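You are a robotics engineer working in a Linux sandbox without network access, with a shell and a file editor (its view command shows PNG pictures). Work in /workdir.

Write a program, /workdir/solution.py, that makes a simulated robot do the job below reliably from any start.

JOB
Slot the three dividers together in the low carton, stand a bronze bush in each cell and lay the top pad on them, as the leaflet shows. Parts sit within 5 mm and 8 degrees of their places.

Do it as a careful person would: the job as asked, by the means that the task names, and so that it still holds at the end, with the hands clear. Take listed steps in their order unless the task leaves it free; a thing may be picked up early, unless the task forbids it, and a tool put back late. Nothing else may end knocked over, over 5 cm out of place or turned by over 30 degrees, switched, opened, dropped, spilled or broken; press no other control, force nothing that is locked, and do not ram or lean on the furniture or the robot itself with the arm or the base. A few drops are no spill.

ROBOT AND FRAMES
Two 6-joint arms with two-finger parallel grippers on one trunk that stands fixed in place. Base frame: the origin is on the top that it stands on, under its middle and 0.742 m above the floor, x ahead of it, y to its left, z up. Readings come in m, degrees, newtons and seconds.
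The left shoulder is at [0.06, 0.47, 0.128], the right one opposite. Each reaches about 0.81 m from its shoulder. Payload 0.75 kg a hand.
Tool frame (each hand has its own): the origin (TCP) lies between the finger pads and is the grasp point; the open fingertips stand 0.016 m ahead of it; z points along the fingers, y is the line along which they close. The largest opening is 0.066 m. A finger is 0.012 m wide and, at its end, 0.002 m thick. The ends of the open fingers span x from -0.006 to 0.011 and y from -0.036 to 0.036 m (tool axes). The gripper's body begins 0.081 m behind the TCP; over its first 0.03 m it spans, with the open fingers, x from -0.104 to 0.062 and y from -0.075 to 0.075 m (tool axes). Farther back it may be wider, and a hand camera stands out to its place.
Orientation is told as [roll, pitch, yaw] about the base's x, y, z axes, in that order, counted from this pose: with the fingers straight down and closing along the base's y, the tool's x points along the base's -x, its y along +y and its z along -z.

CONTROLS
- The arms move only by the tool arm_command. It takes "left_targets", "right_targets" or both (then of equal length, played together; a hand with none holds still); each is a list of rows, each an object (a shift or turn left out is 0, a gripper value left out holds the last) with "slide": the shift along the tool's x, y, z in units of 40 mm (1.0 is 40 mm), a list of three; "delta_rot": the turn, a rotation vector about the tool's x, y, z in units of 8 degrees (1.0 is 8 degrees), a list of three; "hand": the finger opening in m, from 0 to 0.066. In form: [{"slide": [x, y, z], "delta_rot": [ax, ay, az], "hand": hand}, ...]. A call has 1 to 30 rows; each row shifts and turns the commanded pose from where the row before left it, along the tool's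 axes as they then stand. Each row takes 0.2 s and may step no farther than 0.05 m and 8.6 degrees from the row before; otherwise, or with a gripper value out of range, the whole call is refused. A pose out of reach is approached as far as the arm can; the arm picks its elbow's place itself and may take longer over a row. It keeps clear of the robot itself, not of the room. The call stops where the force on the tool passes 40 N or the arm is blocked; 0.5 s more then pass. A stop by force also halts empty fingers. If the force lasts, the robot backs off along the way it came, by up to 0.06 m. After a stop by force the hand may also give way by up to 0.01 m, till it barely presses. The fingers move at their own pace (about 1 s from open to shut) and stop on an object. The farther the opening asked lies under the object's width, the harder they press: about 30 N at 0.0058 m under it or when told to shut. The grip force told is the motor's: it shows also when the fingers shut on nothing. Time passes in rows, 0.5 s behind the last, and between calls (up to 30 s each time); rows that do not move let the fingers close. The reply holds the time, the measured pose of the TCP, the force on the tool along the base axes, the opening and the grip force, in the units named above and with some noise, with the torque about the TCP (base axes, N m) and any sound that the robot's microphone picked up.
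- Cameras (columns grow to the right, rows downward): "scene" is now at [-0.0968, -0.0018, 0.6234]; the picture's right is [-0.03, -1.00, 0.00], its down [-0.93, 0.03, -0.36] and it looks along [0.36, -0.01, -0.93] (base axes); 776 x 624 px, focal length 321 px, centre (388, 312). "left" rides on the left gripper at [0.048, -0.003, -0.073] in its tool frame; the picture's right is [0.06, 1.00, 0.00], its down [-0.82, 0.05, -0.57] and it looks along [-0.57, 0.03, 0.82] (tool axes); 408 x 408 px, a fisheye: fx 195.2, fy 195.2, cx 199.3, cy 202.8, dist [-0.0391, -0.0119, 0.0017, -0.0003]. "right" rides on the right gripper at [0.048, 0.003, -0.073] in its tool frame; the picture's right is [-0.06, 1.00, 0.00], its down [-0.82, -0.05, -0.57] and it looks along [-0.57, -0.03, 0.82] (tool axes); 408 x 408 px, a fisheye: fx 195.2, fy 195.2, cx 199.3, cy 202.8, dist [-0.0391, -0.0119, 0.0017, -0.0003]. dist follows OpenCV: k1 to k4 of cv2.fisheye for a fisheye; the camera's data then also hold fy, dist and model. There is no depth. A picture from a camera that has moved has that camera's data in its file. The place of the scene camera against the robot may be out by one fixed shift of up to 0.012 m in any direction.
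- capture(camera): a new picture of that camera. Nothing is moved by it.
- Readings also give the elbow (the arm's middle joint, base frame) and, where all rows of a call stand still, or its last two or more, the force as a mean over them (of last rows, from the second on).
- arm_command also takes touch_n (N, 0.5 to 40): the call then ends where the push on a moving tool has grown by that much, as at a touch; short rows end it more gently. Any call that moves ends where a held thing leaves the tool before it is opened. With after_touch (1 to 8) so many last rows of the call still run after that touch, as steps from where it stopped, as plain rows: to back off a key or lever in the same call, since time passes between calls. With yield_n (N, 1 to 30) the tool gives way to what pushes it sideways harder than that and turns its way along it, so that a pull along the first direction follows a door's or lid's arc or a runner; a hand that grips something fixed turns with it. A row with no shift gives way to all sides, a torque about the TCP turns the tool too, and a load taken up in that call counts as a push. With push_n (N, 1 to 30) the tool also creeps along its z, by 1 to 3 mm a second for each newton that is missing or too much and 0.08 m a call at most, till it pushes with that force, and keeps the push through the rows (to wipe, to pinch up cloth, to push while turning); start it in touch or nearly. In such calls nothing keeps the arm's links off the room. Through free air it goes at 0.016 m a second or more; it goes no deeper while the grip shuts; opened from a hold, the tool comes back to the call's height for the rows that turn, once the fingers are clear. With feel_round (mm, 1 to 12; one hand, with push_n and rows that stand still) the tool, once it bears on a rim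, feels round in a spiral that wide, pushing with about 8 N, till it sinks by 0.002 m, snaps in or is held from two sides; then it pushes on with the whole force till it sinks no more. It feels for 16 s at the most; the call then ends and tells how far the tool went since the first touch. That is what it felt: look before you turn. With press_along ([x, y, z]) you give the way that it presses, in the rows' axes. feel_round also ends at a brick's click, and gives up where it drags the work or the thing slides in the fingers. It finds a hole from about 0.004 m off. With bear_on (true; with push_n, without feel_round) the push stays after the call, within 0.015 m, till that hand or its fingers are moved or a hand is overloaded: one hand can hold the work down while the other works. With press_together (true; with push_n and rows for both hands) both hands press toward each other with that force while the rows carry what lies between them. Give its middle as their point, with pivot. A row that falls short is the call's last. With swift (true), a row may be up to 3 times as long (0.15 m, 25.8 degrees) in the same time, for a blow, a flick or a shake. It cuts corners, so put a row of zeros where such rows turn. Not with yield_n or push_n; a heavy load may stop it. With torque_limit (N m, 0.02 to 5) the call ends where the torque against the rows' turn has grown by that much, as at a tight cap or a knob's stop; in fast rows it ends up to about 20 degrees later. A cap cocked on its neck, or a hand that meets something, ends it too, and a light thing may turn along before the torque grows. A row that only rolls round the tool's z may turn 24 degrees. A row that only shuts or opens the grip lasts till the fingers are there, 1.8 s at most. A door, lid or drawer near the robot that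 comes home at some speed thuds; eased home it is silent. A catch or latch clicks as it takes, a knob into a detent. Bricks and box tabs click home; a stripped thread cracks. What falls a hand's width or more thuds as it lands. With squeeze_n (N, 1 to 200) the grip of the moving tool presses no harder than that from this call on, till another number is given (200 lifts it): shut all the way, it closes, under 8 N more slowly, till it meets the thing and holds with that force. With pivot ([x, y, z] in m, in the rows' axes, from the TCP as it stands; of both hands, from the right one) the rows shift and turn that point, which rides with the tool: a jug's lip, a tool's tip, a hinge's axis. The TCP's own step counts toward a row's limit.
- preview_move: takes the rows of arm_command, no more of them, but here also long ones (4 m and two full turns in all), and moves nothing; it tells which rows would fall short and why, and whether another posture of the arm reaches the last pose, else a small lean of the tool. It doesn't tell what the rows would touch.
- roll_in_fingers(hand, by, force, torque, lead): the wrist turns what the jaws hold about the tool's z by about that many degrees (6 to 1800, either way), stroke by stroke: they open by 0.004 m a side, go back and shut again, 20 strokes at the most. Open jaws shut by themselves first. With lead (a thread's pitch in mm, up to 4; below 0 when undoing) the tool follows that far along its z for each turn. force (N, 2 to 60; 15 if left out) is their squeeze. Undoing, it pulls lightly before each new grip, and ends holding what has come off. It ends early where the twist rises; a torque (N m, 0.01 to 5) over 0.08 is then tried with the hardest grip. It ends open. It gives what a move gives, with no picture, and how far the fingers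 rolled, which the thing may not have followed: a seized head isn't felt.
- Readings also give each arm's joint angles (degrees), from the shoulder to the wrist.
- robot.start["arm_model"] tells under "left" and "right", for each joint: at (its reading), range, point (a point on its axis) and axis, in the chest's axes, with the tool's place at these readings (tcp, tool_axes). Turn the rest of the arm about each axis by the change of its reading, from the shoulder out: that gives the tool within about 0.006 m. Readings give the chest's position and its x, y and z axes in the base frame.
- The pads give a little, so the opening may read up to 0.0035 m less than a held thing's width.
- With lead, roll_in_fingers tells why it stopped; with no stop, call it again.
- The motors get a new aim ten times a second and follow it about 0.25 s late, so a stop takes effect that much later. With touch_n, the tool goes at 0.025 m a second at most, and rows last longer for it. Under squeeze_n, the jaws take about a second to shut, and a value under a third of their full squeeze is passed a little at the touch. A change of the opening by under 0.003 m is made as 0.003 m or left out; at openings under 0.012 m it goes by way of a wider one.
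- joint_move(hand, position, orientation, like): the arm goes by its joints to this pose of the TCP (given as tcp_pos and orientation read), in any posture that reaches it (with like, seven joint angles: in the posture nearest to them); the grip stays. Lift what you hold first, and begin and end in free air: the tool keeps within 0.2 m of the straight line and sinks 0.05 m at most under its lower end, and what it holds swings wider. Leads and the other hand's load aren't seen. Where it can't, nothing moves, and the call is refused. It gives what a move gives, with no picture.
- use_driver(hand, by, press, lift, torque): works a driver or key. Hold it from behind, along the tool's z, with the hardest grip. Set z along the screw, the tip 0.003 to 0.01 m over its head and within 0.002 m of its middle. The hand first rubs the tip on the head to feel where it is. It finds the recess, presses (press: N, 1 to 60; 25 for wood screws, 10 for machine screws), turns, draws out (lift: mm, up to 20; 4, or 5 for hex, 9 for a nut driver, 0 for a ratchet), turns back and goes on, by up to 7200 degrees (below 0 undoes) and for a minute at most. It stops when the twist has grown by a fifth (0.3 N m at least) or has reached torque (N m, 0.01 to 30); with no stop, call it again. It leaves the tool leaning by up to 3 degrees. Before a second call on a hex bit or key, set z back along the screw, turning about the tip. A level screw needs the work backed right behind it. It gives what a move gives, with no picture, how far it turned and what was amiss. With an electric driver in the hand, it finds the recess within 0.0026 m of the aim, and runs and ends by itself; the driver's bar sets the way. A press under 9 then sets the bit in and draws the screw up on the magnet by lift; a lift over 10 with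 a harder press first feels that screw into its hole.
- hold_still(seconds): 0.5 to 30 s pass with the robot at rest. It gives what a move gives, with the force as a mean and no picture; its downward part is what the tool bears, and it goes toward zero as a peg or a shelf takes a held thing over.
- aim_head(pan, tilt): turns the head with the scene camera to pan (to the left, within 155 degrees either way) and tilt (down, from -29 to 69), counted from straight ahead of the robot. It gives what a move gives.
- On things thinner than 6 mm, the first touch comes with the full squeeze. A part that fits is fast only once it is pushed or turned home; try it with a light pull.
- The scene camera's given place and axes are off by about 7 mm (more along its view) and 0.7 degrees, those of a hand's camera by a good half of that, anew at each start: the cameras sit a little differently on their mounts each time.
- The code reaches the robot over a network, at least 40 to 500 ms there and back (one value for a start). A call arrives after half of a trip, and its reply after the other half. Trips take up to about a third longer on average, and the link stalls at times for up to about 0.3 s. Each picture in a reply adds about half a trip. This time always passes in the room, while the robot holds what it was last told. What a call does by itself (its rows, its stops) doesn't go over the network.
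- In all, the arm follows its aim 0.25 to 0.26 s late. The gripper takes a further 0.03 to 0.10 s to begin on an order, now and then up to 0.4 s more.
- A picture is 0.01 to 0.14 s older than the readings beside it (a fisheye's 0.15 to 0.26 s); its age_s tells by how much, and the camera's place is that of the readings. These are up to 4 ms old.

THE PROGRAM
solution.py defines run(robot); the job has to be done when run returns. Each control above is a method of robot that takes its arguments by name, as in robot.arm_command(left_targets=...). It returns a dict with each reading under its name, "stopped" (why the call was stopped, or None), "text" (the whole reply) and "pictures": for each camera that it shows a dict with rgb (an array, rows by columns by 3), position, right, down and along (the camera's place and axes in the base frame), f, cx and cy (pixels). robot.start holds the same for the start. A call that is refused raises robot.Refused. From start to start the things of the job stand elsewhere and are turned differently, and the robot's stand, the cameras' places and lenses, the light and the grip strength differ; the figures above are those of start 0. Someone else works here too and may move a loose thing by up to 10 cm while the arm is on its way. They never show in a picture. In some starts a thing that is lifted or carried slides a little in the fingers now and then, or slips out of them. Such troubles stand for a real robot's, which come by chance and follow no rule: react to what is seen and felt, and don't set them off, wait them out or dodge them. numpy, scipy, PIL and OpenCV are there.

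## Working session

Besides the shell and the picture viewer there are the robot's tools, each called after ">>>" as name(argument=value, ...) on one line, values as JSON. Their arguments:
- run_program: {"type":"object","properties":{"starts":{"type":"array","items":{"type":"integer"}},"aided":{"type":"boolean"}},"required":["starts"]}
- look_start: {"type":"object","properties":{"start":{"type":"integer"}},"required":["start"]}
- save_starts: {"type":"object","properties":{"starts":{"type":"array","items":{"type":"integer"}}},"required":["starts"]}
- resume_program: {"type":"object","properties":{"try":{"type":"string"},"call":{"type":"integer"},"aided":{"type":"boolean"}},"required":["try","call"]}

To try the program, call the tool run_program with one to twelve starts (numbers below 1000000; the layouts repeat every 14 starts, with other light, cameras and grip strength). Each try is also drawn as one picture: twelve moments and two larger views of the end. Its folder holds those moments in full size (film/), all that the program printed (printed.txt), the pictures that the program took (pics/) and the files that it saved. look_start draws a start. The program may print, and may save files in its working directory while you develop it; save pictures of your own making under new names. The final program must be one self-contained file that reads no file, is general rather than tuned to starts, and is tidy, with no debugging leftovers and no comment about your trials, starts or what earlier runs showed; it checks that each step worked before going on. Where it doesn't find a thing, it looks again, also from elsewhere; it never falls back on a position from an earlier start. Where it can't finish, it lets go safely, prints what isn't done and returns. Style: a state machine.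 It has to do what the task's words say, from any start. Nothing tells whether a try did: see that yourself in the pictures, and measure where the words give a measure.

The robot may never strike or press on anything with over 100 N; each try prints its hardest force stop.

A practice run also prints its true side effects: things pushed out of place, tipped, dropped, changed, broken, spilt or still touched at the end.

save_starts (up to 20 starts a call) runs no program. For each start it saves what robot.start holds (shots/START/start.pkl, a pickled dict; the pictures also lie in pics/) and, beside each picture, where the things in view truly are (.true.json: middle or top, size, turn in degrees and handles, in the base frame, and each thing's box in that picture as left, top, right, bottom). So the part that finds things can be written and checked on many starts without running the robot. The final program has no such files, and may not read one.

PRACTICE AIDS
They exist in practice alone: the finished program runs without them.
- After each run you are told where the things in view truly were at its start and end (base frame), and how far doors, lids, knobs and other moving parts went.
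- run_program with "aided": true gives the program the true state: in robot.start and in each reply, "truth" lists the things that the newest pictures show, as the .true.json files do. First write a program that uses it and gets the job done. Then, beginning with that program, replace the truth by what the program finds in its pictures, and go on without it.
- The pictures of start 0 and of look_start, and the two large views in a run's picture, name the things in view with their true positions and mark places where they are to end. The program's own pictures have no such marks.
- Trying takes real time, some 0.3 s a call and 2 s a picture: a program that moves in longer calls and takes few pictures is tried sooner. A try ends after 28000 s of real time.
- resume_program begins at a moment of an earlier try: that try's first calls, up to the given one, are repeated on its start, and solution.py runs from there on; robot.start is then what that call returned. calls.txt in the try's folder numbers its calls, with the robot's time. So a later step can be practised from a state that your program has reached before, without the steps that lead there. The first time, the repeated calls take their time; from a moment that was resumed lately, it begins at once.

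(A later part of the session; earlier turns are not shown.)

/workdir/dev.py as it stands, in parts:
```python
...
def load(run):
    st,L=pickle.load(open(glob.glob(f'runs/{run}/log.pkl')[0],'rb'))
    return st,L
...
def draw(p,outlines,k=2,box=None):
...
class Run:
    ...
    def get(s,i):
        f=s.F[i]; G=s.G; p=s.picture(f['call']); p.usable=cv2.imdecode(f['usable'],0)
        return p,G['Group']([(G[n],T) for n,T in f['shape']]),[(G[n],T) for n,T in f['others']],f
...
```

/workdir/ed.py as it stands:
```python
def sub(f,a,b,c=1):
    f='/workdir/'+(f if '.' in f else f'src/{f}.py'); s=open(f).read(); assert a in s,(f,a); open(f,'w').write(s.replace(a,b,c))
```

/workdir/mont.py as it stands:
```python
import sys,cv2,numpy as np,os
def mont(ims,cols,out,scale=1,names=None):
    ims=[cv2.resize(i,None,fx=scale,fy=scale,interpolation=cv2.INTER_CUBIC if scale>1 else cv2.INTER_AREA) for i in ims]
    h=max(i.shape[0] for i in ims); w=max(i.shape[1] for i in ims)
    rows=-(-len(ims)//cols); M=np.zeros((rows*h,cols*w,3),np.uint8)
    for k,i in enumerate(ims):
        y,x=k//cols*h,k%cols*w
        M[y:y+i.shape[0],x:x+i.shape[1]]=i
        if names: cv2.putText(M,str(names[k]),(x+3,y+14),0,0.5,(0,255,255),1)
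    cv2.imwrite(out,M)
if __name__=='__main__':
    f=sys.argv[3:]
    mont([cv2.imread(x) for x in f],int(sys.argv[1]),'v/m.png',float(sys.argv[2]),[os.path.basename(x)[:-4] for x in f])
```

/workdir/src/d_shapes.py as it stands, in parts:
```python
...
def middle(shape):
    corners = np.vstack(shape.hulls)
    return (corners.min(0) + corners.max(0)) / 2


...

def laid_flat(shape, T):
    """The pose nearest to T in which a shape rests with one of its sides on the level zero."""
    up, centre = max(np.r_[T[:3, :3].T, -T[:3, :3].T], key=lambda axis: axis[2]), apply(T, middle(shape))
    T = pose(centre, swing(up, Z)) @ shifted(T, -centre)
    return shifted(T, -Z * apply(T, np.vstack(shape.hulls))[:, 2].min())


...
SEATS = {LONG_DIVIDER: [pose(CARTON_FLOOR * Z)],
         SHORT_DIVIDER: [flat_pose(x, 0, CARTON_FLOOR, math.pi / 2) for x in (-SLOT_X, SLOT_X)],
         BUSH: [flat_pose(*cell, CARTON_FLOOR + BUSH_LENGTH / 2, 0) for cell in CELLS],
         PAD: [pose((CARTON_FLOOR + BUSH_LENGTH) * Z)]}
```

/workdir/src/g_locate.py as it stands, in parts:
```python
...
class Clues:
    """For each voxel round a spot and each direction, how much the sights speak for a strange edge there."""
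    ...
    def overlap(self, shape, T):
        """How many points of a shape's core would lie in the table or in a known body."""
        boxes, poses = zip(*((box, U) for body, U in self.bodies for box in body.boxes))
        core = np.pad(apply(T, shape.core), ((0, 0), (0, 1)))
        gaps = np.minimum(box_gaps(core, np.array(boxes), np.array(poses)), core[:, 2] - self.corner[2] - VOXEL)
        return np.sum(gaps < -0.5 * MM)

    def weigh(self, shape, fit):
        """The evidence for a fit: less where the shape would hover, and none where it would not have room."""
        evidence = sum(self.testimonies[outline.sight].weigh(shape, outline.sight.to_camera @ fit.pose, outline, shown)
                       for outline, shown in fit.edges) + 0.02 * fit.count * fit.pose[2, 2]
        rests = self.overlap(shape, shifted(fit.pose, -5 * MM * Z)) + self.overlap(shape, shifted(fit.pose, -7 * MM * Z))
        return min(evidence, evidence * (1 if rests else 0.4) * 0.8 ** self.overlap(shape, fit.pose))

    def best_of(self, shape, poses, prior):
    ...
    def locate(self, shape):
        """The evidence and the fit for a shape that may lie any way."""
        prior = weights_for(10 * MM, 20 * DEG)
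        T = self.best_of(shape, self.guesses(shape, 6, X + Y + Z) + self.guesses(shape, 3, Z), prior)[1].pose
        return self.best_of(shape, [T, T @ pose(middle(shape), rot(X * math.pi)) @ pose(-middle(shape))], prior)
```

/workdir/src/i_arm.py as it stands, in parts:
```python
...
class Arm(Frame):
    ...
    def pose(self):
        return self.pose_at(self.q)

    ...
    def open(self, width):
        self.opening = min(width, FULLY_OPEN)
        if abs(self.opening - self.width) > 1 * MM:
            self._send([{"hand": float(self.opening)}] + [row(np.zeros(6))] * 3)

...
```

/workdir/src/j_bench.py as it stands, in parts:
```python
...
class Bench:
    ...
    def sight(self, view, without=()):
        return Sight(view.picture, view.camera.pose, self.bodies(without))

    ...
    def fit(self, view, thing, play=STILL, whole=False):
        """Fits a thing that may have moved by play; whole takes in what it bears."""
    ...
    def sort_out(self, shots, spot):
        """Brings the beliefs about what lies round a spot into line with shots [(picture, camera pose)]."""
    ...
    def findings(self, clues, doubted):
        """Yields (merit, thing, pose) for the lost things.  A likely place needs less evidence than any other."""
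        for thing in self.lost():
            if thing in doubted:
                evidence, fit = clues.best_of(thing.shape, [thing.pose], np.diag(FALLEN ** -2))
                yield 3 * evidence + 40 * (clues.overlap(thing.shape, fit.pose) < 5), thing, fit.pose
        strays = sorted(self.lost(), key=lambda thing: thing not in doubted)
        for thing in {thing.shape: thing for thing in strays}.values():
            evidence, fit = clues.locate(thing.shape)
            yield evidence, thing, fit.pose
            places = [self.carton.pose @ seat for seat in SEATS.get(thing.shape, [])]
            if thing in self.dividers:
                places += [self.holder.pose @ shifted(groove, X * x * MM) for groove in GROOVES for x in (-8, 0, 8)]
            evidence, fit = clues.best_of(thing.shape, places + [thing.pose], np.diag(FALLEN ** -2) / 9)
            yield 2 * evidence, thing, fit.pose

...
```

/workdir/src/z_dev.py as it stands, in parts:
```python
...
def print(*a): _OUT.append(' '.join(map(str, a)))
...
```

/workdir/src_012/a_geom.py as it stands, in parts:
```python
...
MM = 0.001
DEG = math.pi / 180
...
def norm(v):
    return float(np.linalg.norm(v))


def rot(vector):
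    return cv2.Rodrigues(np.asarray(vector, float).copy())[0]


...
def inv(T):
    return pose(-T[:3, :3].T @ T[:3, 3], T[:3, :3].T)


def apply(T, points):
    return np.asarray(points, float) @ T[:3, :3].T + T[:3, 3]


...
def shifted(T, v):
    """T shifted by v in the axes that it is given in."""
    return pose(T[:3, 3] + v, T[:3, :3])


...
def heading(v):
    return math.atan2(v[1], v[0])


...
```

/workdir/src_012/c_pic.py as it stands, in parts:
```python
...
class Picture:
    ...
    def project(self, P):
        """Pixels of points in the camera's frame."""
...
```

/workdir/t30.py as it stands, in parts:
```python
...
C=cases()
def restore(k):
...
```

```bash
cd /workdir && cat src/z_dev.py src/x_inject.py src/x_drops.py mk.sh sm.sh lg.sh t30.py; ls runs | tail -20
```

```text
# ---- development wrapper: records every call ----
import pickle as _pickle, traceback as _tb, time as _time, os as _os
import builtins as _bi
_OUT = []
def print(*a): _OUT.append(' '.join(map(str, a)))
_LOG = []; _U = np.r_[[MM]*3,[DEG]*3]; _S = {'pic':0,'truth':[],'t':0}
_KNOWN=('t:','left_','right_','chest','head pan','left joints','right joints','taken')
class _Rec:
    def __init__(s, robot):
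        s._r = robot; s.start = robot.start; s.Refused = robot.Refused
    def __getattr__(s, name):
        f = getattr(s._r, name)
        def call(**kw):
            try:
                r = f(**kw)
            except s.Refused as e:
                _LOG.append((name, kw, {'refused': str(e)})); print('REFUSED', name, e); raise
            k = dict(r); k['pictures'] = {c: {a: (None if a == 'rgb' else b) for a, b in p.items()} for c, p in r['pictures'].items()}
            _LOG.append((name, kw, k)); _S['t']=r.get('t',_S['t'])
            if name=='capture': _S['pic']+=1; _S['truth']=r.get('truth',[]); _S.update({'carton':t for t in _S['truth'] if 'carton' in t['name']})
            else:
                x=[l for l in r['text'].split('\n') if l and not l.startswith(_KNOWN)]
                if x and (name!='preview_move' or 'would fall short' in r['text']): print('   NOTE',len(_LOG),name,' / '.join(x)[:400])
            return r
        return call
def _wrap(cls,name,after=None,before=None):
    f=getattr(cls,name)
    def g(self,*a,**k):
        b=before(self,*a,**k) if before else None
        r=f(self,*a,**k)
        if after: after(self,r,b,*a,**k)
        return r
    g.__name__=name; setattr(cls,name,g)
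_FITS=[]
_NAMES={id(v):k for k,v in list(globals().items()) if isinstance(v,(Blocks,Tube))}
def _desc(sh): return [(_NAMES[id(s)],T) for s,T in sh.parts] if isinstance(sh,Group) else [(_NAMES[id(sh)],np.eye(4))]
_fs=fit_shape
def fit_shape(sight,shape,guess,spread):
    f=_fs(sight,shape,guess,spread); d=offset(guess,f.pose); picture=sight.picture; cam=inv(sight.to_camera); others=[(s,cam@T) for s,T in sight.bodies]
    _S['fit']=dict(pic=_S['pic'],call=len(_LOG),usable=cv2.imencode('.png',picture.usable)[1],shape=_desc(shape),guess=guess,spread=spread,others=[(_NAMES[id(s)],T) for s,T in others],camera=cam,pose=f.pose,support=f.support,count=f.count,d=d,chi=d@np.linalg.solve(spread,d))
    return f
def _meas(self,ok,b,view,thing,*a,**k):
    if not ok and k.get('support')==0.7: return
    f=_S['fit']; f['ok']=ok; f['cam']=getattr(view.camera.parent,'side','scene'); f['name']=thing.name; f['on']=getattr(thing.parent,'name',None) or getattr(thing.parent,'side','table'); _FITS.append(f)
    print(f"   f{len(_FITS)-1} {f['cam']} {thing.name}@{f['on']} {'ok' if ok else 'NO'} s{f['support']:.2f} n{f['count']:.0f} chi{f['chi']:.0f}",' '.join(f'{v:.1f}' for v in f['d']/_U))
_wrap(Bench,'measure',_meas)
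def _true(*a,**k):
    c=_S.get('carton')
    if c:
        C=flat_pose(*c['centre'][:2],c['foot_top_z'][0],c['yaw']*DEG)
        o=[f"{t['name'][:5]}({' '.join(f'{v:.0f}' for v in apply(inv(C),t['centre'])/MM)} y{wrap(t['yaw']-c['yaw'],90)*('bush' not in t['name']):.0f} t{t['tilt']})" for t in _S['truth'] if 'carton' not in t['name'] and (abs(apply(inv(C),t['centre'])[:2])<(.06,.04)).all()]
        print('   TRUE',*o)
def _bel(j,*a,**k):
    print('   BELIEF',*[f"{t.name[:5]}({' '.join(f'{v:.1f}' for v in t.local[:3,3]/MM)} y{wrap(heading(t.local[:3,0])/DEG,90)*(t.shape is not BUSH):.0f} t{math.acos(min(1,abs(t.local[2,2])))/DEG:.0f})" for t in j.bench.borne_by(j.bench.carton)]); _true()
_wrap(Job,'check',_bel)
def _tr(self,r,b,view):
    l=[t.name for t in self.things if t not in self.located()]
    if l: print('   LOST',l)
_wrap(Bench,'take_stock',_tr)
_MOV=[]
_wrap(Arm,'_learn',before=lambda s,goal,sense:_MOV.append(dict(side=s.side,goal=goal,q=s.q,q0=_S['q0'],sense=sense,trim=s.trim.copy(),aim=s.aim,w=s.width,state=_S.get('state'),call=len(_LOG))))
_wrap(Arm,'follow',before=lambda s,p:_S.update(q0=s.q))
_wrap(Arm,'miss',lambda s,r,b,*a:_S.setdefault('miss',[]).append(r))
def _low(f):
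    def lower(s,a,b,*r):
        _S['miss']=[]
        try: f(s,a,b,*r)
        finally: print(f'   lower {a/MM:.0f}..{b/MM:.0f}',' | '.join(' '.join(f'{v:.1f}' for v in m/MM) for m in _S['miss']))
    return lower
Job.lower=_low(Job.lower)
_lc=locate_camera_on_hand
def locate_camera_on_hand(m,shots):
    r=_lc(m,shots); print('   mount',offset(m,r[0])/_U,round(r[1],2)); return r
_wrap(Arm,'settle',lambda s,r,b,T,point=(0,0,0),*a,**k: print('   settle',len(_LOG)-b,r,(s.miss(T,point)/MM).round(1),round(norm(offset(s.pose,T)[3:])/DEG,1)),lambda *a,**k:len(_LOG))
_wrap(Arm,'shut',lambda s,r,b,w,**k: print('   grip',s.width,_LOG[-1][2][s.side+'_grip_force']))
for _n in ('set_up','gauge','give_up','survey','choose','pick','carry','enter','insert','release','check','recover','lay_aside','press','finish','hand_over','hunt'):
    if hasattr(Job,_n): _wrap(Job,_n,before=lambda s,_n=_n: _S.update(state=_n) or print(f"[{_S['t']:.0f}s c{len(_LOG)}] {_n}",*((s.arm.side,s.thing.name,(s.thing.pose[:3,3]/MM).round(),(s.arm.q/DEG).round(),s.arm.width) if _n in('pick','carry','enter') else ())))
_fd=Bench.findings
def _where(shape,T): return f"{(apply(T,middle(shape))/MM).round().astype(int)}t{round(math.acos(np.clip(T[2,2],-1,1))/DEG)}"
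def _findings(s,*a):
    r=list(_fd(s,*a)); print('   findings',*[f"{t.name[:5]} {m:.0f} {_where(t.shape,T)} |" for m,t,T in sorted(r,key=lambda f:-f[0])[:4]]); return r
Bench.findings=_findings
_HUNTS=[]
_wrap(Bench,'look',lambda s,v,b,*a:setattr(v.picture,'call',len(_LOG)))
def _dump(s,shots,spot):
    idx=lambda p:s.things.index(p) if p in s.things else 'table' if p is s.table else None
    tr=list({(t['name'],tuple(np.round(np.array(t['centre'])/.004))):t for p,_ in shots for t in _LOG[p.call-1][2].get('truth',[])}.values())
    _HUNTS.append(dict(spot=spot,table=s.table.pose,leaflet=s.leaflet,things=[(idx(t.parent),t.local) for t in s.things],truth=tr,views=[(cv2.imencode('.png',p.usable)[1],T,p.call) for p,T in shots]))
    print('   TRULY',*[f"{t['name'][:5]}{(np.array(t['centre'])/MM).round().astype(int)}t{t['tilt']}" for t in tr if norm((t['centre']-spot)[:2])<.1])
_wrap(Bench,'sort_out',before=_dump)
_wrap(Bench,'hunt',before=lambda s,spot:print('   spot',(spot/MM).round(),[t.name for t in s.lost()]))
def _hd(j):
    h=j.hold; T=inv(h.met); print('   hold','usual' if h in USUAL_HOLDS[j.thing.shape] else 'MAKESHIFT',(apply(T,h.pinch)/MM).round(),'points',T[:3,2].round(1),'closes',T[:3,1].round(1),'opening',h.opening,'from',getattr(j.thing.parent,'name',None) or getattr(j.thing.parent,'side','table'))
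_wrap(Job,'pick',before=_hd)
_run = run
def run(robot):
    np.set_printoptions(precision=1, suppress=True, linewidth=200)
    try:
        _run(_Rec(robot))
    except Exception:
        print('CRASH',_tb.format_exc())
    finally:
        print('cpu',round(_time.process_time())); open('dev.txt','w').write('\n'.join(_OUT)+'\n')
        _x=[l[:110] for l in _OUT if l.startswith(('Setback','CRASH','Done','Not done','cpu','   DROPPED'))]; _bi.print('\n'.join(_x if len(_x)<9 else _x[:5]+[f'...{len(_x)}']+_x[-3:]))
        _pickle.dump((robot.start, _LOG), open('log.pkl', 'wb')); _pickle.dump(_FITS,open('fits.pkl','wb')); _pickle.dump(_MOV,open('mov.pkl','wb')); _pickle.dump(_HUNTS,open('hunts2.pkl','wb'))


# dev only: opens the fingers at a random time of a carry, to exercise the recovery
_INJ = {'at': None, 'plan': lambda job: None, 'rng': None}
_send0 = Arm._send
def _send(self, rows, **k_):
    job = _INJ.get('job')
    if _INJ['at'] is not None and job.thing.parent in job.bench.arms and 'hand' not in rows[0]:
        _INJ.setdefault('t0', _S['t']); holder = job.thing.parent
        k = max(0, int((_INJ['t0'] + _INJ['at'] - _S['t']) / 0.2))
        if k < len(rows):
            _INJ['at'] = None
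            print('   INJECT drop of', job.thing.name, 'in', _S['state'], (job.thing.pose[:3, 3] / MM).round())
            w = float(min(0.066, holder.width + 0.012))
            if holder is self:
                rows = [dict(r) for r in rows[:k + 3]]; rows[k]['hand'] = w
                _send0(self, rows + [row(np.zeros(6))] * 3)
            else:
                _send0(self, rows); _send0(holder, [{'hand': w}] + [row(np.zeros(6))] * 3)
            holder.shut(200)
            try: holder._lose_aim('')
            except Hindered: raise Hindered('injected slip')
    _send0(self, rows, **k_)
Arm._send = _send
_pick0 = Job.pick
def _pick(self):
    if _INJ['rng'] is None:
        _INJ['rng'] = np.random.default_rng(int(np.asarray(self.bench.robot.start['pictures']['scene']['f']) * 1000))
    _INJ['job'] = self; _INJ.pop('t0', None); _INJ['at'] = _INJ['plan'](self)
    return _pick0(self)
Job.pick = _pick
def _when():
    return _INJ['rng'].uniform(3, 30)


def _plan(job):
    n = _INJ.setdefault('n', {})
    if job.thing.shape in _SHAPES and not n.get(job.thing) and _INJ['rng'].random() < _P:
        n[job.thing] = 1
        return _when()
_INJ['plan'] = _plan
_SHAPES, _P, _STOP = (LONG_DIVIDER, SHORT_DIVIDER), 0.8, 7
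def _choose(self, _c=Job.choose):
    return self.finish if len(self.left()) <= _STOP else _c(self)
Job.choose = _choose
#!/bin/sh
cd /workdir; cat src/[a-w]_*.py $2 > solution.py; [ "$1" = final ] || cat src/z_dev.py >> solution.py; python3 -c "import solution"; wc -l solution.py
#!/bin/sh
# summary of runs
for d in runs/$1*; do echo "== $d $(grep -c '\] check' $d/dev.txt) checks; $(tail -1 $d/dev.txt)"; grep -n -E 'Setback| NO s|CRASH|Error|REFUSED|LOST|False|NOTE [0-9]+ (arm|joint)|chi(1[5-9]|[2-9][0-9]) |cannot|Not done|Done' $d/dev.txt | cut -c1-${3:-170} | head -${2:-14}; done
#!/bin/sh
# lg.sh RUN from-line count : compact log
grep -n -v -E '^   f[0-9]+ .* ok .*chi[0-9] |settle [0-4] True|NOTE [0-9]+ preview' runs/$1/dev.txt | awk -F: -v a=${2:-1} '$1>=a' | head -${3:-70} | cut -c1-${4:-150}
# replays hunts offline: t30.py [k...]
from sim import *
import sys,time,multiprocessing as mp
cv2.setNumThreads(1)
def cases():
    out=[]
    for pat in ('hunts','hunts2'):
        for f in sorted(glob.glob(f'runs/*/{pat}.pkl')):
            out+=[(f.split('/')[1],h) for h in pickle.load(open(f,'rb'))[:7]]
    return out
C=cases()
def restore(k):
    run,h=C[k]; j,b=world(0); b.table.local=h['table']; b.leaflet=h['leaflet']; R=Run(run,globals()); shots=[]
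    for u,T,c in h['views']:
        p=R.picture(c); p.usable=cv2.imdecode(u,0)
        if p.dist is not None: shots.append((p,T))
    if 'things' in h:
        for t,(p,T) in zip(b.things,h['things']): t.put(None if p is None else b.table if p=='table' else b.things[p],T,STILL)
        return j,b,shots,h['spot']
    for t in b.things: t.parent=None
    for n,T in h['bodies']:
        if n!='BATTENS': b.note(next(t for t in b.things if t.shape is globals()[n] and t.parent is None),T)
    t=next(t for t in b.things if t.shape is globals()[h['shape']] and t.parent is None); t.local=h['last']
    b.things=[x for x in b.things if x.parent or x is t]
    U=[x for x in h['truth'] if all(norm(centre_of(o)-x['centre'])>.022 for o in b.located() if o.shape is t.shape)]
    c=min(U,key=lambda x:norm(x['centre']-h['last'][:3,3]))['centre'] if U else h['last'][:3,3]
    return j,b,shots,np.r_[np.array(c[:2])+np.random.default_rng(k).normal(0,.012,2),h['table'][2,3]]
def desc(h): T=inv(h.met); return ' '.join(f"{(apply(T,h.pinch)/MM).round().astype(int)} p{T[:3,2].round(1)} o{h.opening/MM:.0f}".split())
def one(k):
    j,b,shots,spot=restore(k); h=C[k][1]; t0=time.process_time(); log=[]; fd=b.findings; noted=[]; nt=b.note
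    b.findings=lambda *a:(log.append(sorted(fd(*a),key=lambda f:-f[0])),log[-1])[1]; b.note=lambda t,T:(noted.append(t),nt(t,T))
    b.sort_out(shots,spot); txt=f'{k}'; ims=[]
    for t,l in zip(noted,log):
        c=centre_of(t); U=[x for x in h['truth'] if t.name in x['name']]; x=min(U,key=lambda x:norm(x['centre']-c),default=None)
        txt+=f" | {t.name[:5]} m{l[0][0]:.0f}"+(f" d{norm(c-x['centre'])/MM:.0f} t{math.acos(np.clip(t.pose[2,2],-1,1))/DEG:.0f}/{x['tilt']}" if x else '')
    if b.lost(): txt+=f" | LOST {[t.name for t in b.lost()]} {log[-1][0][0]:.0f}"
    for t in noted:
        if t in b.parts and t in j.left() and 'things' in h:
            o=min(j.options([t],ALL_HOLDS),key=lambda o:o[0],default=None); txt+=f' >{t.name[:5]} '+(f'{o[0]:.0f}' if o else 'NONE')
    S=lambda t:[Sight(p,T,b.bodies([t])) for p,T in shots]
    O=[[Outline(s,t.shape,t.pose) for s in S(t)] for t in noted]; n=int(np.argmax([o.share.sum() for o in O[0]])) if O else 0
    p,T=shots[n]; P=apply(inv(T),centre_of(noted[0]) if noted else spot); r=int(min(200,p.focal[0]*.085/norm(P))); uv=np.clip(p.project(P),r,408-r).astype(int)
    im=draw(p,[o[n] for o in O],SZ/2/r,(*(uv-r),*(uv+r))); cv2.putText(im,f'{k}',(3,14),0,.5,(0,255,255),1)
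    return txt+f' {time.process_time()-t0:.0f}s',cv2.resize(im,(SZ,SZ))
if __name__=='__main__':
    ks=[k for a in sys.argv[1:] for k in (range(int(a.split('-')[0]),min(len(C),int(a.split('-')[1] or 9999)+1)) if '-' in a else [int(a)])]
    SZ=200 if len(ks)>24 else 300
    with mp.Pool(2) as p: R=p.map(one,ks,1)
    print('\n'.join(r[0] for r in R)); mont([r[1] for r in R],min(len(R),1800//SZ),'v/m.png')
013_start124
013_start125
013_start126
013_start127
013_start128
014_start124
015_start129
015_start130
015_start131
015_start132
015_start134
015_start135
016_start136
016_start137
016_start138
016_start139
016_start140
016_start141
016_start142
016_start143
```

```bash
cd /workdir && grep -n -E 'INJECT|TRULY|findings|Setback|spot|hold ' runs/016_start139/dev.txt | cut -c1-260 | head -40; python3 - <<'E'
import glob,pickle
k=0
for pat in ('hunts','hunts2'):
    for f in sorted(glob.glob(f'runs/*/{pat}.pkl')):
        n=len(pickle.load(open(f,'rb'))[:7])
        if n and pat=='hunts2': print(f,k,k+n-1)
        k+=n
E
```

```text
28:   hold usual [ 0.  0. 41.] points [ 0.  0. -1.] closes [0. 1. 0.] opening 0.022 from divider holder
43:   INJECT drop of long divider in carry [115. -33.  78.]
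45:Setback: injected slip.
50:   spot [114. -32.  -3.] ['long divider']
57:   TRULY long [121 -28  24]t0 low c[121 -28  26]t0
58:   findings long  139 [115 -32  27]t0 | long  -31 [ 122 -209   31]t2 |
60:   hold usual [ 0.  0. 41.] points [ 0.  0. -1.] closes [0. 1. 0.] opening 0.022 from carton
108:   hold usual [-18.   0.  42.] points [ 0.  0. -1.] closes [0. 1. 0.] opening 0.02 from divider holder
128:   INJECT drop of short divider in enter [112. -49.  72.]
131:Setback: injected slip.
136:   spot [111. -51.  -4.] ['short divider']
143:   TRULY long [121 -28  24]t0 short[119 -46  24]t2 low c[121 -28  26]t0
144:   findings short 190 [112 -50  27]t2 | short 95 [112 -50  27]t2 |
146:   hold usual [-18.   0.  42.] points [ 0.  0. -1.] closes [0. 1. 0.] opening 0.02 from divider holder
171:   INJECT drop of short divider in enter [116. -13.  68.]
173:Setback: injected slip.
178:   spot [117. -12.  -4.] ['short divider']
185:   TRULY long [121 -28  24]t0 short[119 -46  24]t2 short[122 -10  48]t2 low c[121 -28  26]t0
186:   findings short 93 [115 -13  51]t178 | short 0 [113 -50  27]t2 |
188:   hold MAKESHIFT [18.  0.  7.] points [-0.  0.  1.] closes [0. 1. 0.] opening 0.02 from carton
205:   hold MAKESHIFT [29.  0. 38.] points [-1.  0. -0.] closes [0. 1. 0.] opening 0.02 from right
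217:   hold usual [-18.   0.  42.] points [ 0.  0. -1.] closes [0. 1. 0.] opening 0.02 from left
246:Setback: the short divider caught on an edge.
269:Setback: the short divider caught on an edge.
292:Setback: the short divider caught on an edge.
299:   hold usual [-18.   0.  42.] points [ 0.  0. -1.] closes [0. 1. 0.] opening 0.02 from table
328:Setback: the short divider caught on an edge.
351:Setback: the short divider caught on an edge.
374:Setback: the short divider caught on an edge.
397:Setback: the short divider caught on an edge.
420:Setback: the short divider caught on an edge.
427:   hold usual [-18.   0.  42.] points [ 0.  0. -1.] closes [0. 1. 0.] opening 0.02 from table
456:Setback: the short divider caught on an edge.
479:Setback: the short divider caught on an edge.
502:Setback: the short divider caught on an edge.
525:Setback: the short divider caught on an edge.
548:Setback: the short divider caught on an edge.
runs/016_start136/hunts2.pkl 57 57
runs/016_start137/hunts2.pkl 58 60
runs/016_start138/hunts2.pkl 61 62
runs/016_start139/hunts2.pkl 63 65
runs/016_start140/hunts2.pkl 66 67
runs/016_start141/hunts2.pkl 68 69
runs/016_start142/hunts2.pkl 70 71
runs/016_start143/hunts2.pkl 72 74
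```

```bash
cd /workdir && cat sim.py | head -60; cat dev.py | head -70; cat > t34.py <<'E'
from t30 import *
k=int(sys.argv[1]); j,b,shots,spot=restore(k); h=C[k][1]
for t in h['truth']: print(t['name'],t['centre'],t['tilt'],t['yaw'],t.get('foot_top_z'))
ims=[]
for p,T in shots:
    P=apply(inv(T),spot+Z*.05); r=int(min(200,p.focal[0]*.07/norm(P))); uv=np.clip(p.project(P),r,408-r).astype(int)
    ims.append(cv2.resize(draw(p,[],450/2/r,(*(uv-r),*(uv+r))),(450,450)))
mont(ims,4,'v/m.png')
E
python3 t34.py 65
```

```text
from dev import *
exec(src('abcdefghijklmnop'))
class Fake:
    class Refused(Exception): pass
    def __init__(s,st): s.start=st
    def preview_move(s,**k): return {'text':'ok'}
def world(n):
    st=shot(n); j=Job(Fake(st)); b=j.bench; T=st['truth']; g=lambda k:[t for t in T if k in t['name']]
    z=g('holder')[0]['foot_top_z'][0]; b.table.local=pose(Z*z)
    fp=lambda t,d=0:flat_pose(*t['centre'][:2],0,(t['yaw']+d)*DEG)
    b.carton.put(b.table,fp(g('carton')[0]),STILL); b.pad.put(b.table,fp(g('pad')[0]),STILL)
    H=fp(g('holder')[0]); H=H if apply(inv(H),g('long')[0]['centre'])[1]<0 else H@HALF_TURN
    b.holder.put(b.table,H,STILL)
    for d,t in zip(b.bushes,g('bush')): d.put(b.table,fp(t,90)@ON_ITS_SIDE,STILL)
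    p=Picture(st['pictures']['scene']); b.leaflet=find_leaflet(p,p.told_pose,0)
    for a in b.arms: a.q=a.home.copy(); a.aim=forward(a.side,a.q)
    return j,b
import pickle,cv2,numpy as np,glob,json
from mont import mont
np.set_printoptions(precision=2,suppress=True,linewidth=200)
def load(run):
    st,L=pickle.load(open(glob.glob(f'runs/{run}/log.pkl')[0],'rb'))
    return st,L
def pic(r,c):
    p=dict(r['pictures'][c])
    if p['rgb'].ndim<3: p['rgb']=cv2.imdecode(p['rgb'],1)
    return p
def shot(s):
    d=pickle.load(open(f'shots/{s}/start.pkl','rb')); d['truth']=json.load(open(f'shots/{s}/pics/000_scene.true.json'))['things']; return d
def src(*names):
    return ''.join(open(f).read() for f in sorted(glob.glob('src/*.py')) if f[4] in names[0])
def draw(p,outlines,k=2,box=None):
    im=(255*(p.rgb[...,::-1].clip(0,255)/255)**0.8).astype(np.uint8); im[p.usable==0,0]=70
    x0,y0,x1,y1=box or (0,0,im.shape[1],im.shape[0])
    im=cv2.resize(im[y0:y1,x0:x1],None,fx=k,fy=k,interpolation=cv2.INTER_CUBIC)
    for o,c in zip(outlines,[(0,255,0),(0,0,255),(255,255,0),(255,0,255)]*9):
        for u in (o.uv if hasattr(o,'uv') else o):
            x,y=((u-[x0,y0]+.5)*k-.5).round().astype(int)
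            if 0<=x<im.shape[1] and 0<=y<im.shape[0]: cv2.circle(im,(x,y),1,c,-1)
    return im
def dims(G,shape,views,fix=(),free=True,reach=3):
    """least-squares corrections of the shape's coordinates"""
    rows=[];keys={}
    for p,T,oth in views:
        o=G['Outline'](p,shape,T,oth,T[:3,2])
        if len(o.uv)<5: continue
        idx=[np.argmin(((shape.points-q)**2).sum(1)) for q in o.points]; tg=shape.tangents[idx]
        miss,tr=G['assign'](*o.steps(p,reach),np.zeros(len(idx)),reach/3)
        sl=p.slope(G['apply'](T,o.points),o.normals)@T[:3,:3]; J=np.c_[sl,np.cross(o.points,sl)]; D=np.zeros((len(idx),80))
        for i,(q,t) in enumerate(zip(o.points,tg)):
            if abs(t).max()<.999: continue
            for a in range(3):
                if abs(t[a])<.1:
                    k=keys.setdefault((a,round(abs(q[a])*1000,2)),len(keys)); D[i,k]=sl[i,a]*(np.sign(q[a]) if a<2 else 1)*1e-3
        w=np.sqrt(tr*o.share); J=J*w[:,None];D=D*w[:,None];m=miss*w
        if free:
            Q=np.linalg.qr(J)[0]; D=D-Q@(Q.T@D); m=m-Q@(Q.T@m)
        rows.append((D,m))
    D=np.vstack([r[0] for r in rows]);m=np.concatenate([r[1] for r in rows]);H=D.T@D+np.eye(80)*.5
    for k in fix: H[keys[k],keys[k]]+=1e8
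    x=np.linalg.solve(H,D.T@m);sg=np.sqrt(np.diag(np.linalg.inv(H)))
    print('rms',m.std(),'; '.join(f"{'xyz'[k[0]]}{k[1]}->{k[1]+x[i]:.2f}({sg[i]:.2f})" for k,i in sorted(keys.items())))
class Run:
    def __init__(s,run,G):
        s.dir=glob.glob(f'runs/{run}')[0]; s.G=G; s.F=pickle.load(open(s.dir+'/fits.pkl','rb')); s.start,s.L=load(run)
    def picture(s,call):
        n,kw,r=s.L[call-1]; c=kw['camera']; d=dict(r['pictures'][c]); fs=sorted(glob.glob(f'{s.dir}/pics/*.png'),key=lambda f:int(f.split('/')[-1].split('_')[0]))
        fs=fs[-sum(l[0]=='capture' for l in s.L):]
        d['rgb']=cv2.imread(fs[sum(l[0]=='capture' for l in s.L[:call])-1])[...,::-1]; return s.G['Picture'](d)
    def get(s,i):
        f=s.F[i]; G=s.G; p=s.picture(f['call']); p.usable=cv2.imdecode(f['usable'],0)
        return p,G['Group']([(G[n],T) for n,T in f['shape']]),[(G[n],T) for n,T in f['others']],f
    def show(s,i,size=480,zoom=None,guess=False):
        p,sh,oth,f=s.get(i); G=s.G; si=G['Sight'](p,f['camera'],oth); o=[G['Outline'](si,sh,f[k]) for k in ('pose','guess')[:1+guess]]
        uv=p.project(G['apply'](si.to_camera@f['pose'],np.vstack(sh.hulls))).clip(0,p.usable.shape[::-1]); c=(uv.min(0)+uv.max(0))/2; h=int(min(204,zoom or max(np.ptp(uv,axis=0))/2+25)); c=np.clip(c,h,np.array(p.usable.shape[::-1])-h).astype(int)
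        im=draw(p,o,size/2/h,(*(c-h),*(c+h))); cv2.putText(im,f"f{i} {f['cam']} {f['name']} {f['support']:.2f}",(3,14),0,.5,(0,255,255),1); return im
long divider [0.121, -0.028, 0.024] 0 84.0 [0.0, 0.048]
short divider [0.119, -0.046, 0.024] 2 -4.0 [0.0, 0.048]
short divider [0.122, -0.01, 0.048] 2 19.0 [0.022, 0.073]
bronze bush [0.134, 0.312, 0.009] 90 -127.0 [-0.006, 0.024]
bronze bush [0.021, 0.301, 0.009] 90 158.0 [-0.006, 0.024]
bronze bush [0.226, 0.391, 0.009] 90 41.0 [-0.006, 0.024]
bronze bush [0.231, 0.101, 0.009] 90 12.0 [-0.006, 0.024]
bronze bush [0.254, 0.014, 0.009] 90 59.0 [-0.006, 0.024]
bronze bush [0.209, 0.29, 0.009] 90 50.0 [-0.006, 0.024]
top pad [0.058, 0.142, 0.007] 0 170.0 [-0.006, 0.02]
low carton [0.121, -0.028, 0.026] 0 84.0 [-0.006, 0.058]
divider holder [0.127, -0.197, 0.006] 0 113.0 [-0.006, 0.018]
leaflet [-0.208, 0.029, 0.127] 0 76.0 [-0.006, 0.259]
```

View /workdir/v/m.png

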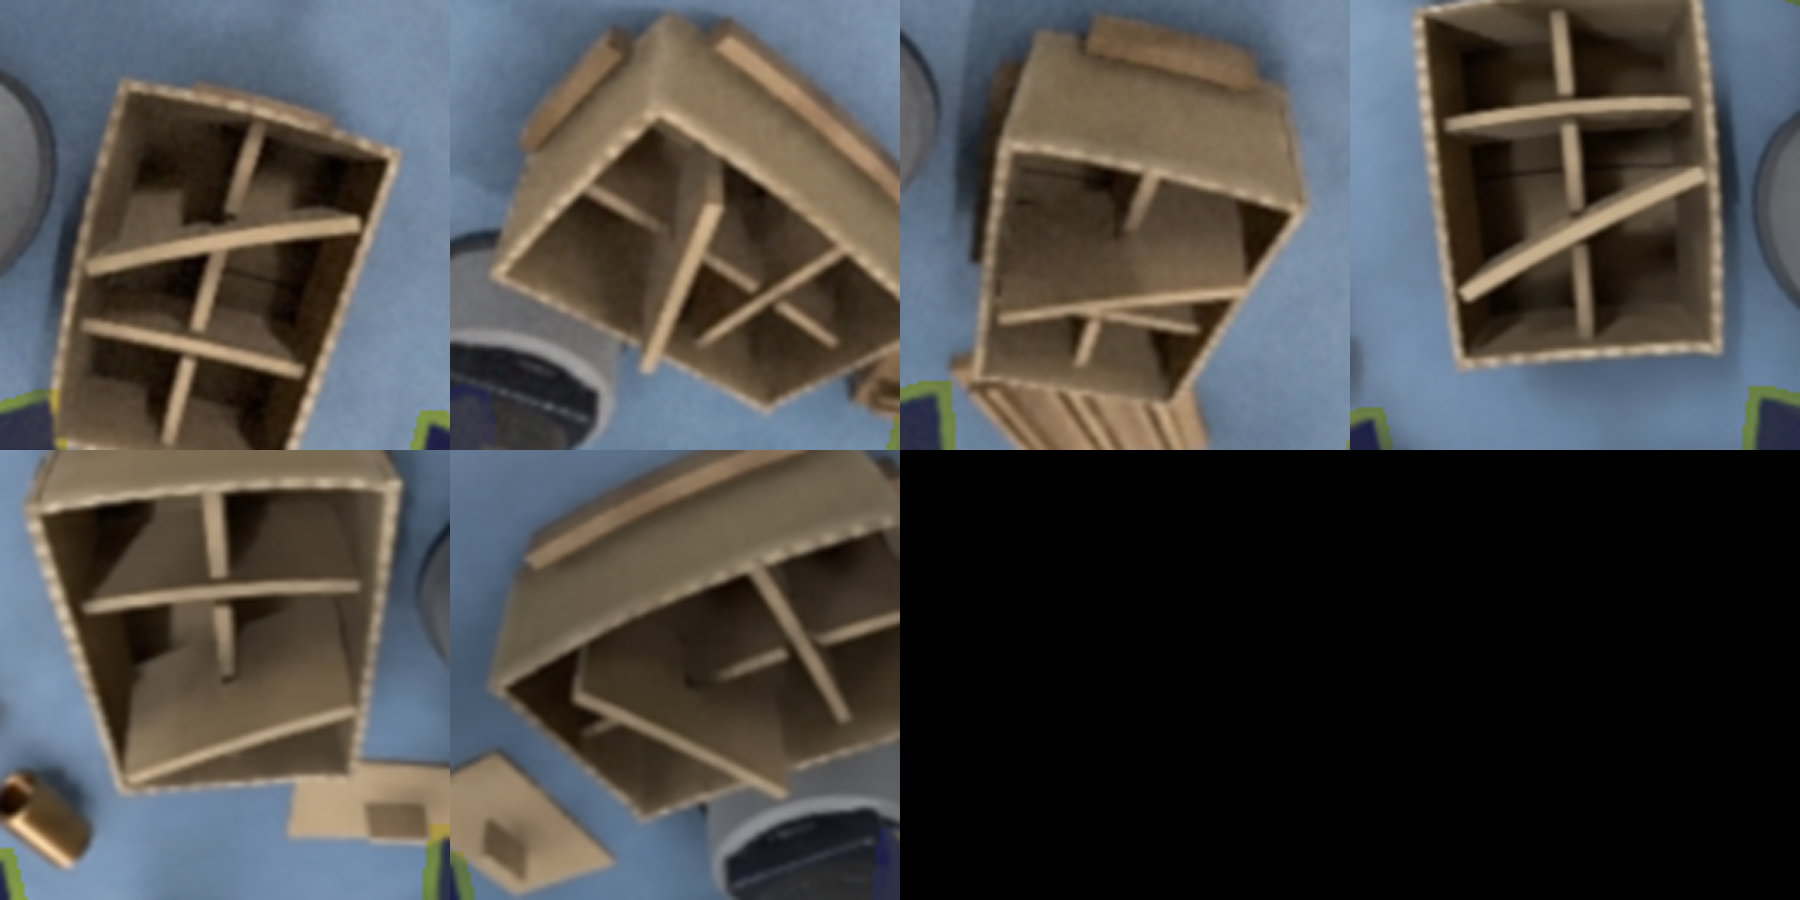

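```bash
cd /workdir && cat > t35.py <<'E'
from t30 import *
import t30, sim
k=int(sys.argv[1]); j,b,shots,spot=restore(k); h=C[k][1]
w0=Clues.weigh
def weigh(self,shape,fit):
    r=w0(self,shape,fit)
    ev=sum(self.testimonies[o.sight].weigh(shape,o.sight.to_camera@fit.pose,o,s) for o,s in fit.edges)
    print(f"{(apply(fit.pose,middle(shape))/MM).round()} t{math.acos(np.clip(fit.pose[2,2],-1,1))/DEG:.0f} yaw{heading(fit.pose[:3,0])/DEG:.0f} sup{fit.support:.2f} n{fit.count:.0f} ev{ev:.0f} ov{self.overlap(shape,fit.pose)} rests",[int(self.overlap(shape,shifted(fit.pose,-z*MM*Z))) for z in (3,5,7)],f'-> {r:.0f}')
    return r
Clues.weigh=weigh
b.sort_out(shots,spot)
for t in h['truth']:
    if norm((t['centre']-spot)[:2])<.1: print(t['name'],t['centre'],t['tilt'],t['yaw'])
E
python3 t35.py 65
```

```text
[115. -13.  51.] t2 yaw-161 sup0.82 n310 ev121 ov0 rests [0, 0, 0] -> 51
[116. -18.  51.] t11 yaw-161 sup0.69 n302 ev77 ov0 rests [0, 1, 1] -> 83
[115. -13.  51.] t178 yaw19 sup0.73 n344 ev100 ov0 rests [2, 4, 6] -> 93
[116. -18.  51.] t169 yaw19 sup0.62 n337 ev61 ov14 rests [15, 15, 16] -> 2
[119. -14.  51.] t6 yaw-161 sup0.65 n291 ev60 ov6 rests [8, 9, 8] -> 17
[112.  -6.  52.] t19 yaw19 sup0.65 n306 ev61 ov20 rests [18, 22, 25] -> 1
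[115. -13.  51.] t2 yaw-161 sup0.82 n310 ev121 ov0 rests [0, 0, 0] -> 51
[115. -13.  51.] t178 yaw19 sup0.72 n344 ev100 ov0 rests [2, 4, 6] -> 93
[115. -13.  51.] t2 yaw19 sup0.82 n310 ev121 ov0 rests [0, 0, 0] -> 51
[113. -50.  27.] t2 yaw176 sup0.84 n200 ev27 ov733 rests [670, 727, 694] -> 0
[115. -13.  25.] t1 yaw173 sup0.27 n182 ev-25 ov0 rests [62, 64, 68] -> -21
[ 162. -192.   33.] t1 yaw113 sup0.37 n78 ev-36 ov0 rests [7, 60, 60] -> -35
[ 159. -186.   33.] t1 yaw113 sup0.42 n78 ev-37 ov0 rests [15, 60, 60] -> -35
[ 156. -178.   33.] t0 yaw113 sup0.47 n79 ev-36 ov0 rests [30, 60, 60] -> -35
[ 126. -209.   30.] t1 yaw113 sup0.28 n70 ev-42 ov0 rests [60, 60, 92] -> -41
[ 121. -198.   30.] t2 yaw113 sup0.31 n78 ev-45 ov11 rests [60, 71, 106] -> -44
[ 120. -193.   31.] t4 yaw113 sup0.34 n85 ev-50 ov1 rests [48, 62, 84] -> -48
[  88. -224.   32.] t1 yaw111 sup0.12 n50 ev-27 ov0 rests [30, 60, 60] -> -26
[  86. -216.   33.] t4 yaw113 sup0.12 n63 ev-38 ov0 rests [27, 60, 68] -> -37
[  82. -209.   32.] t1 yaw113 sup0.10 n65 ev-35 ov0 rests [30, 60, 60] -> -34
[116. -13.  87.] t3 yaw19 sup0.29 n432 ev-134 ov0 rests [0, 0, 0] -> -126
long divider [0.121, -0.028, 0.024] 0 84.0
short divider [0.119, -0.046, 0.024] 2 -4.0
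short divider [0.122, -0.01, 0.048] 2 19.0
low carton [0.121, -0.028, 0.026] 0 84.0
```

```bash
cd /workdir && cat ed.py && python3 t30.py 0- > /tmp/before.txt; python3 - <<'E'
from ed import sub
sub('g_locate','''        rests = self.overlap(shape, shifted(fit.pose, -5 * MM * Z)) + self.overlap(shape, shifted(fit.pose, -7 * MM * Z))
        return min(evidence, evidence * (1 if rests else 0.4) * 0.8 ** self.overlap(shape, fit.pose))
''','''        rests = any(self.overlap(shape, shifted(fit.pose, -depth * MM * Z)) for depth in (5, 7))
        wedged = all(self.overlap(shape, fit.pose @ pose(way * MM * Y)) for way in (-3.5, 3.5))
        return min(evidence, evidence * (1 if rests or wedged else 0.4) * 0.8 ** self.overlap(shape, fit.pose))
''')
sub('g_locate','''[T, T @ pose(middle(shape), rot(X * math.pi)) @ pose(-middle(shape))]''','[T, upended(shape, T)]')
sub('d_shapes','''def laid_flat(''','''def upended(shape, T):
    return T @ pose(middle(shape), rot(X * math.pi)) @ pose(-middle(shape))


def laid_flat(''')
sub('j_bench','''            places = [self.carton.pose @ seat for seat in SEATS.get(thing.shape, [])]
''','''            places = [thing.pose, upended(thing.shape, thing.pose)]
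            places += [self.carton.pose @ seat for seat in SEATS.get(thing.shape, [])]
''')
sub('j_bench','places + [thing.pose], np','places, np')
E
```

```text
def sub(f,a,b,c=1):
    f='/workdir/'+(f if '.' in f else f'src/{f}.py'); s=open(f).read(); assert a in s,(f,a); open(f,'w').write(s.replace(a,b,c))
```

```bash
cd /workdir && python3 t30.py 0- > /tmp/after.txt; paste -d'\n' <(sed 's/ [0-9]*s$//' /tmp/before.txt) <(sed 's/ [0-9]*s$//' /tmp/after.txt) | uniq -c | awk '{c=$1; $1=""; print (c==1?"*":"") $0}' | cut -c1-110
```

```text
 0 | short m52 d6 t1/0
 1 | short m102 d3 t0/0
 2 | short m222 d6 t0/0
 3 | long m101 d3 t22/22
 4 | long m137 d5 t1/1
 5 | long m137 d12 t60/60
 6 | short m84 d12 t65/60 | LOST ['short divider'] 0
 7 | LOST ['short divider'] 18
 8 | short m57 d14 t4/1
 9 | long m40 | short m62 d14 t39/38
 10 | long m142 d5 t0/0
 11 | LOST ['short divider'] 9
 12 | short m101 d14 t1/0
 13 | bush m83 d5 t90/90
 14 | bush m174 d7 t0/180
 15 | short m122 | bush m77 d8 t1/180
 16 | bush m171 d8 t0/180
 17 | long m398 | bush m176 d7 t0/180
 18 | short m156 d10 t1/2
 19 | short m181 d10 t0/0
 20 | long m146 d4 t0/0
 21 | bush m220 | short m104 d3 t90/90
 22 | short m164 d3 t89/90
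 23 | long m169 d15 t1/1
 24 | short m43 d15 t90/90
 25 | short m233 d14 t90/90
 26 | long m195 d4 t0/0
 27 | short m198 d4 t89/90
 28 | short m68 d4 t90/90
 29 | short m110 d13 t90/90
 30 | short m144 d14 t0/0
 31 | bush m207 | short m141 d14 t90/90
 32 | short m103 d14 t81/82
 33 | long m197 d10 t10/10
 34 | short m114 d9 t2/1
 35 | short m89 d10 t0/0
 36 | long m148 d13 t1/1
 37 | short m97 d14 t1/1
 38 | short m96 d13 t1/1
 39 | short m114 d5 t0/0
 40 | short m85 d5 t0/0
 41 | long m171 d5 t0/0
 42 | short m98 d6 t0/1
 43 | short m94 d7 t90/90
 44 | bush m140 | long m118 d5 t0/0
 45 | short m76 d6 t23/22
 46 | short m48 d4 t28/22
 47 | long m98 d4 t123/122
 48 | short m83 d4 t90/90
 49 | short m121 d4 t89/90
 50 | bush m40 d3 t90/90
 51 | bush m65 d7 t0/0
 52 | bush m28 d6 t0/0
 53 | long m236 | short m124 | bush m118 d5 t1/0
 54 | bush m112 d5 t0/0
 55 | bush m32 d6 t0/0
 56 | top p m120 d6 t0/0
 57 | short m191 d3 t3/3
 58 | long m180 d7 t1/0 >long 1
 59 | short m175 d6 t0/0
 60 | short m174 d6 t26/26 >short 2
 61 | long m148 d7 t0/0 >long 1
 62 | short m95 d8 t5/5 >short 2
 63 | long m139 d8 t0/0 >long 1
 64 | short m190 d8 t2/2
 65 | short m93 d8 t178/2 >short 32
 66 | long m247 d7 t0/0
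 67 | short m193 d7 t0/0 >short 2
 68 | long m176 d6 t0/0 >long 1
 69 | short m155 d6 t1/1 >short 2
 70 | long m138 d4 t0/0 >long 1
 71 | short m162 d4 t0/0 >short 2
 72 | long m175 d5 t0/0 >long 1
 73 | short m208 d4 t0/0
 74 | short m156 d6 t1/2
```

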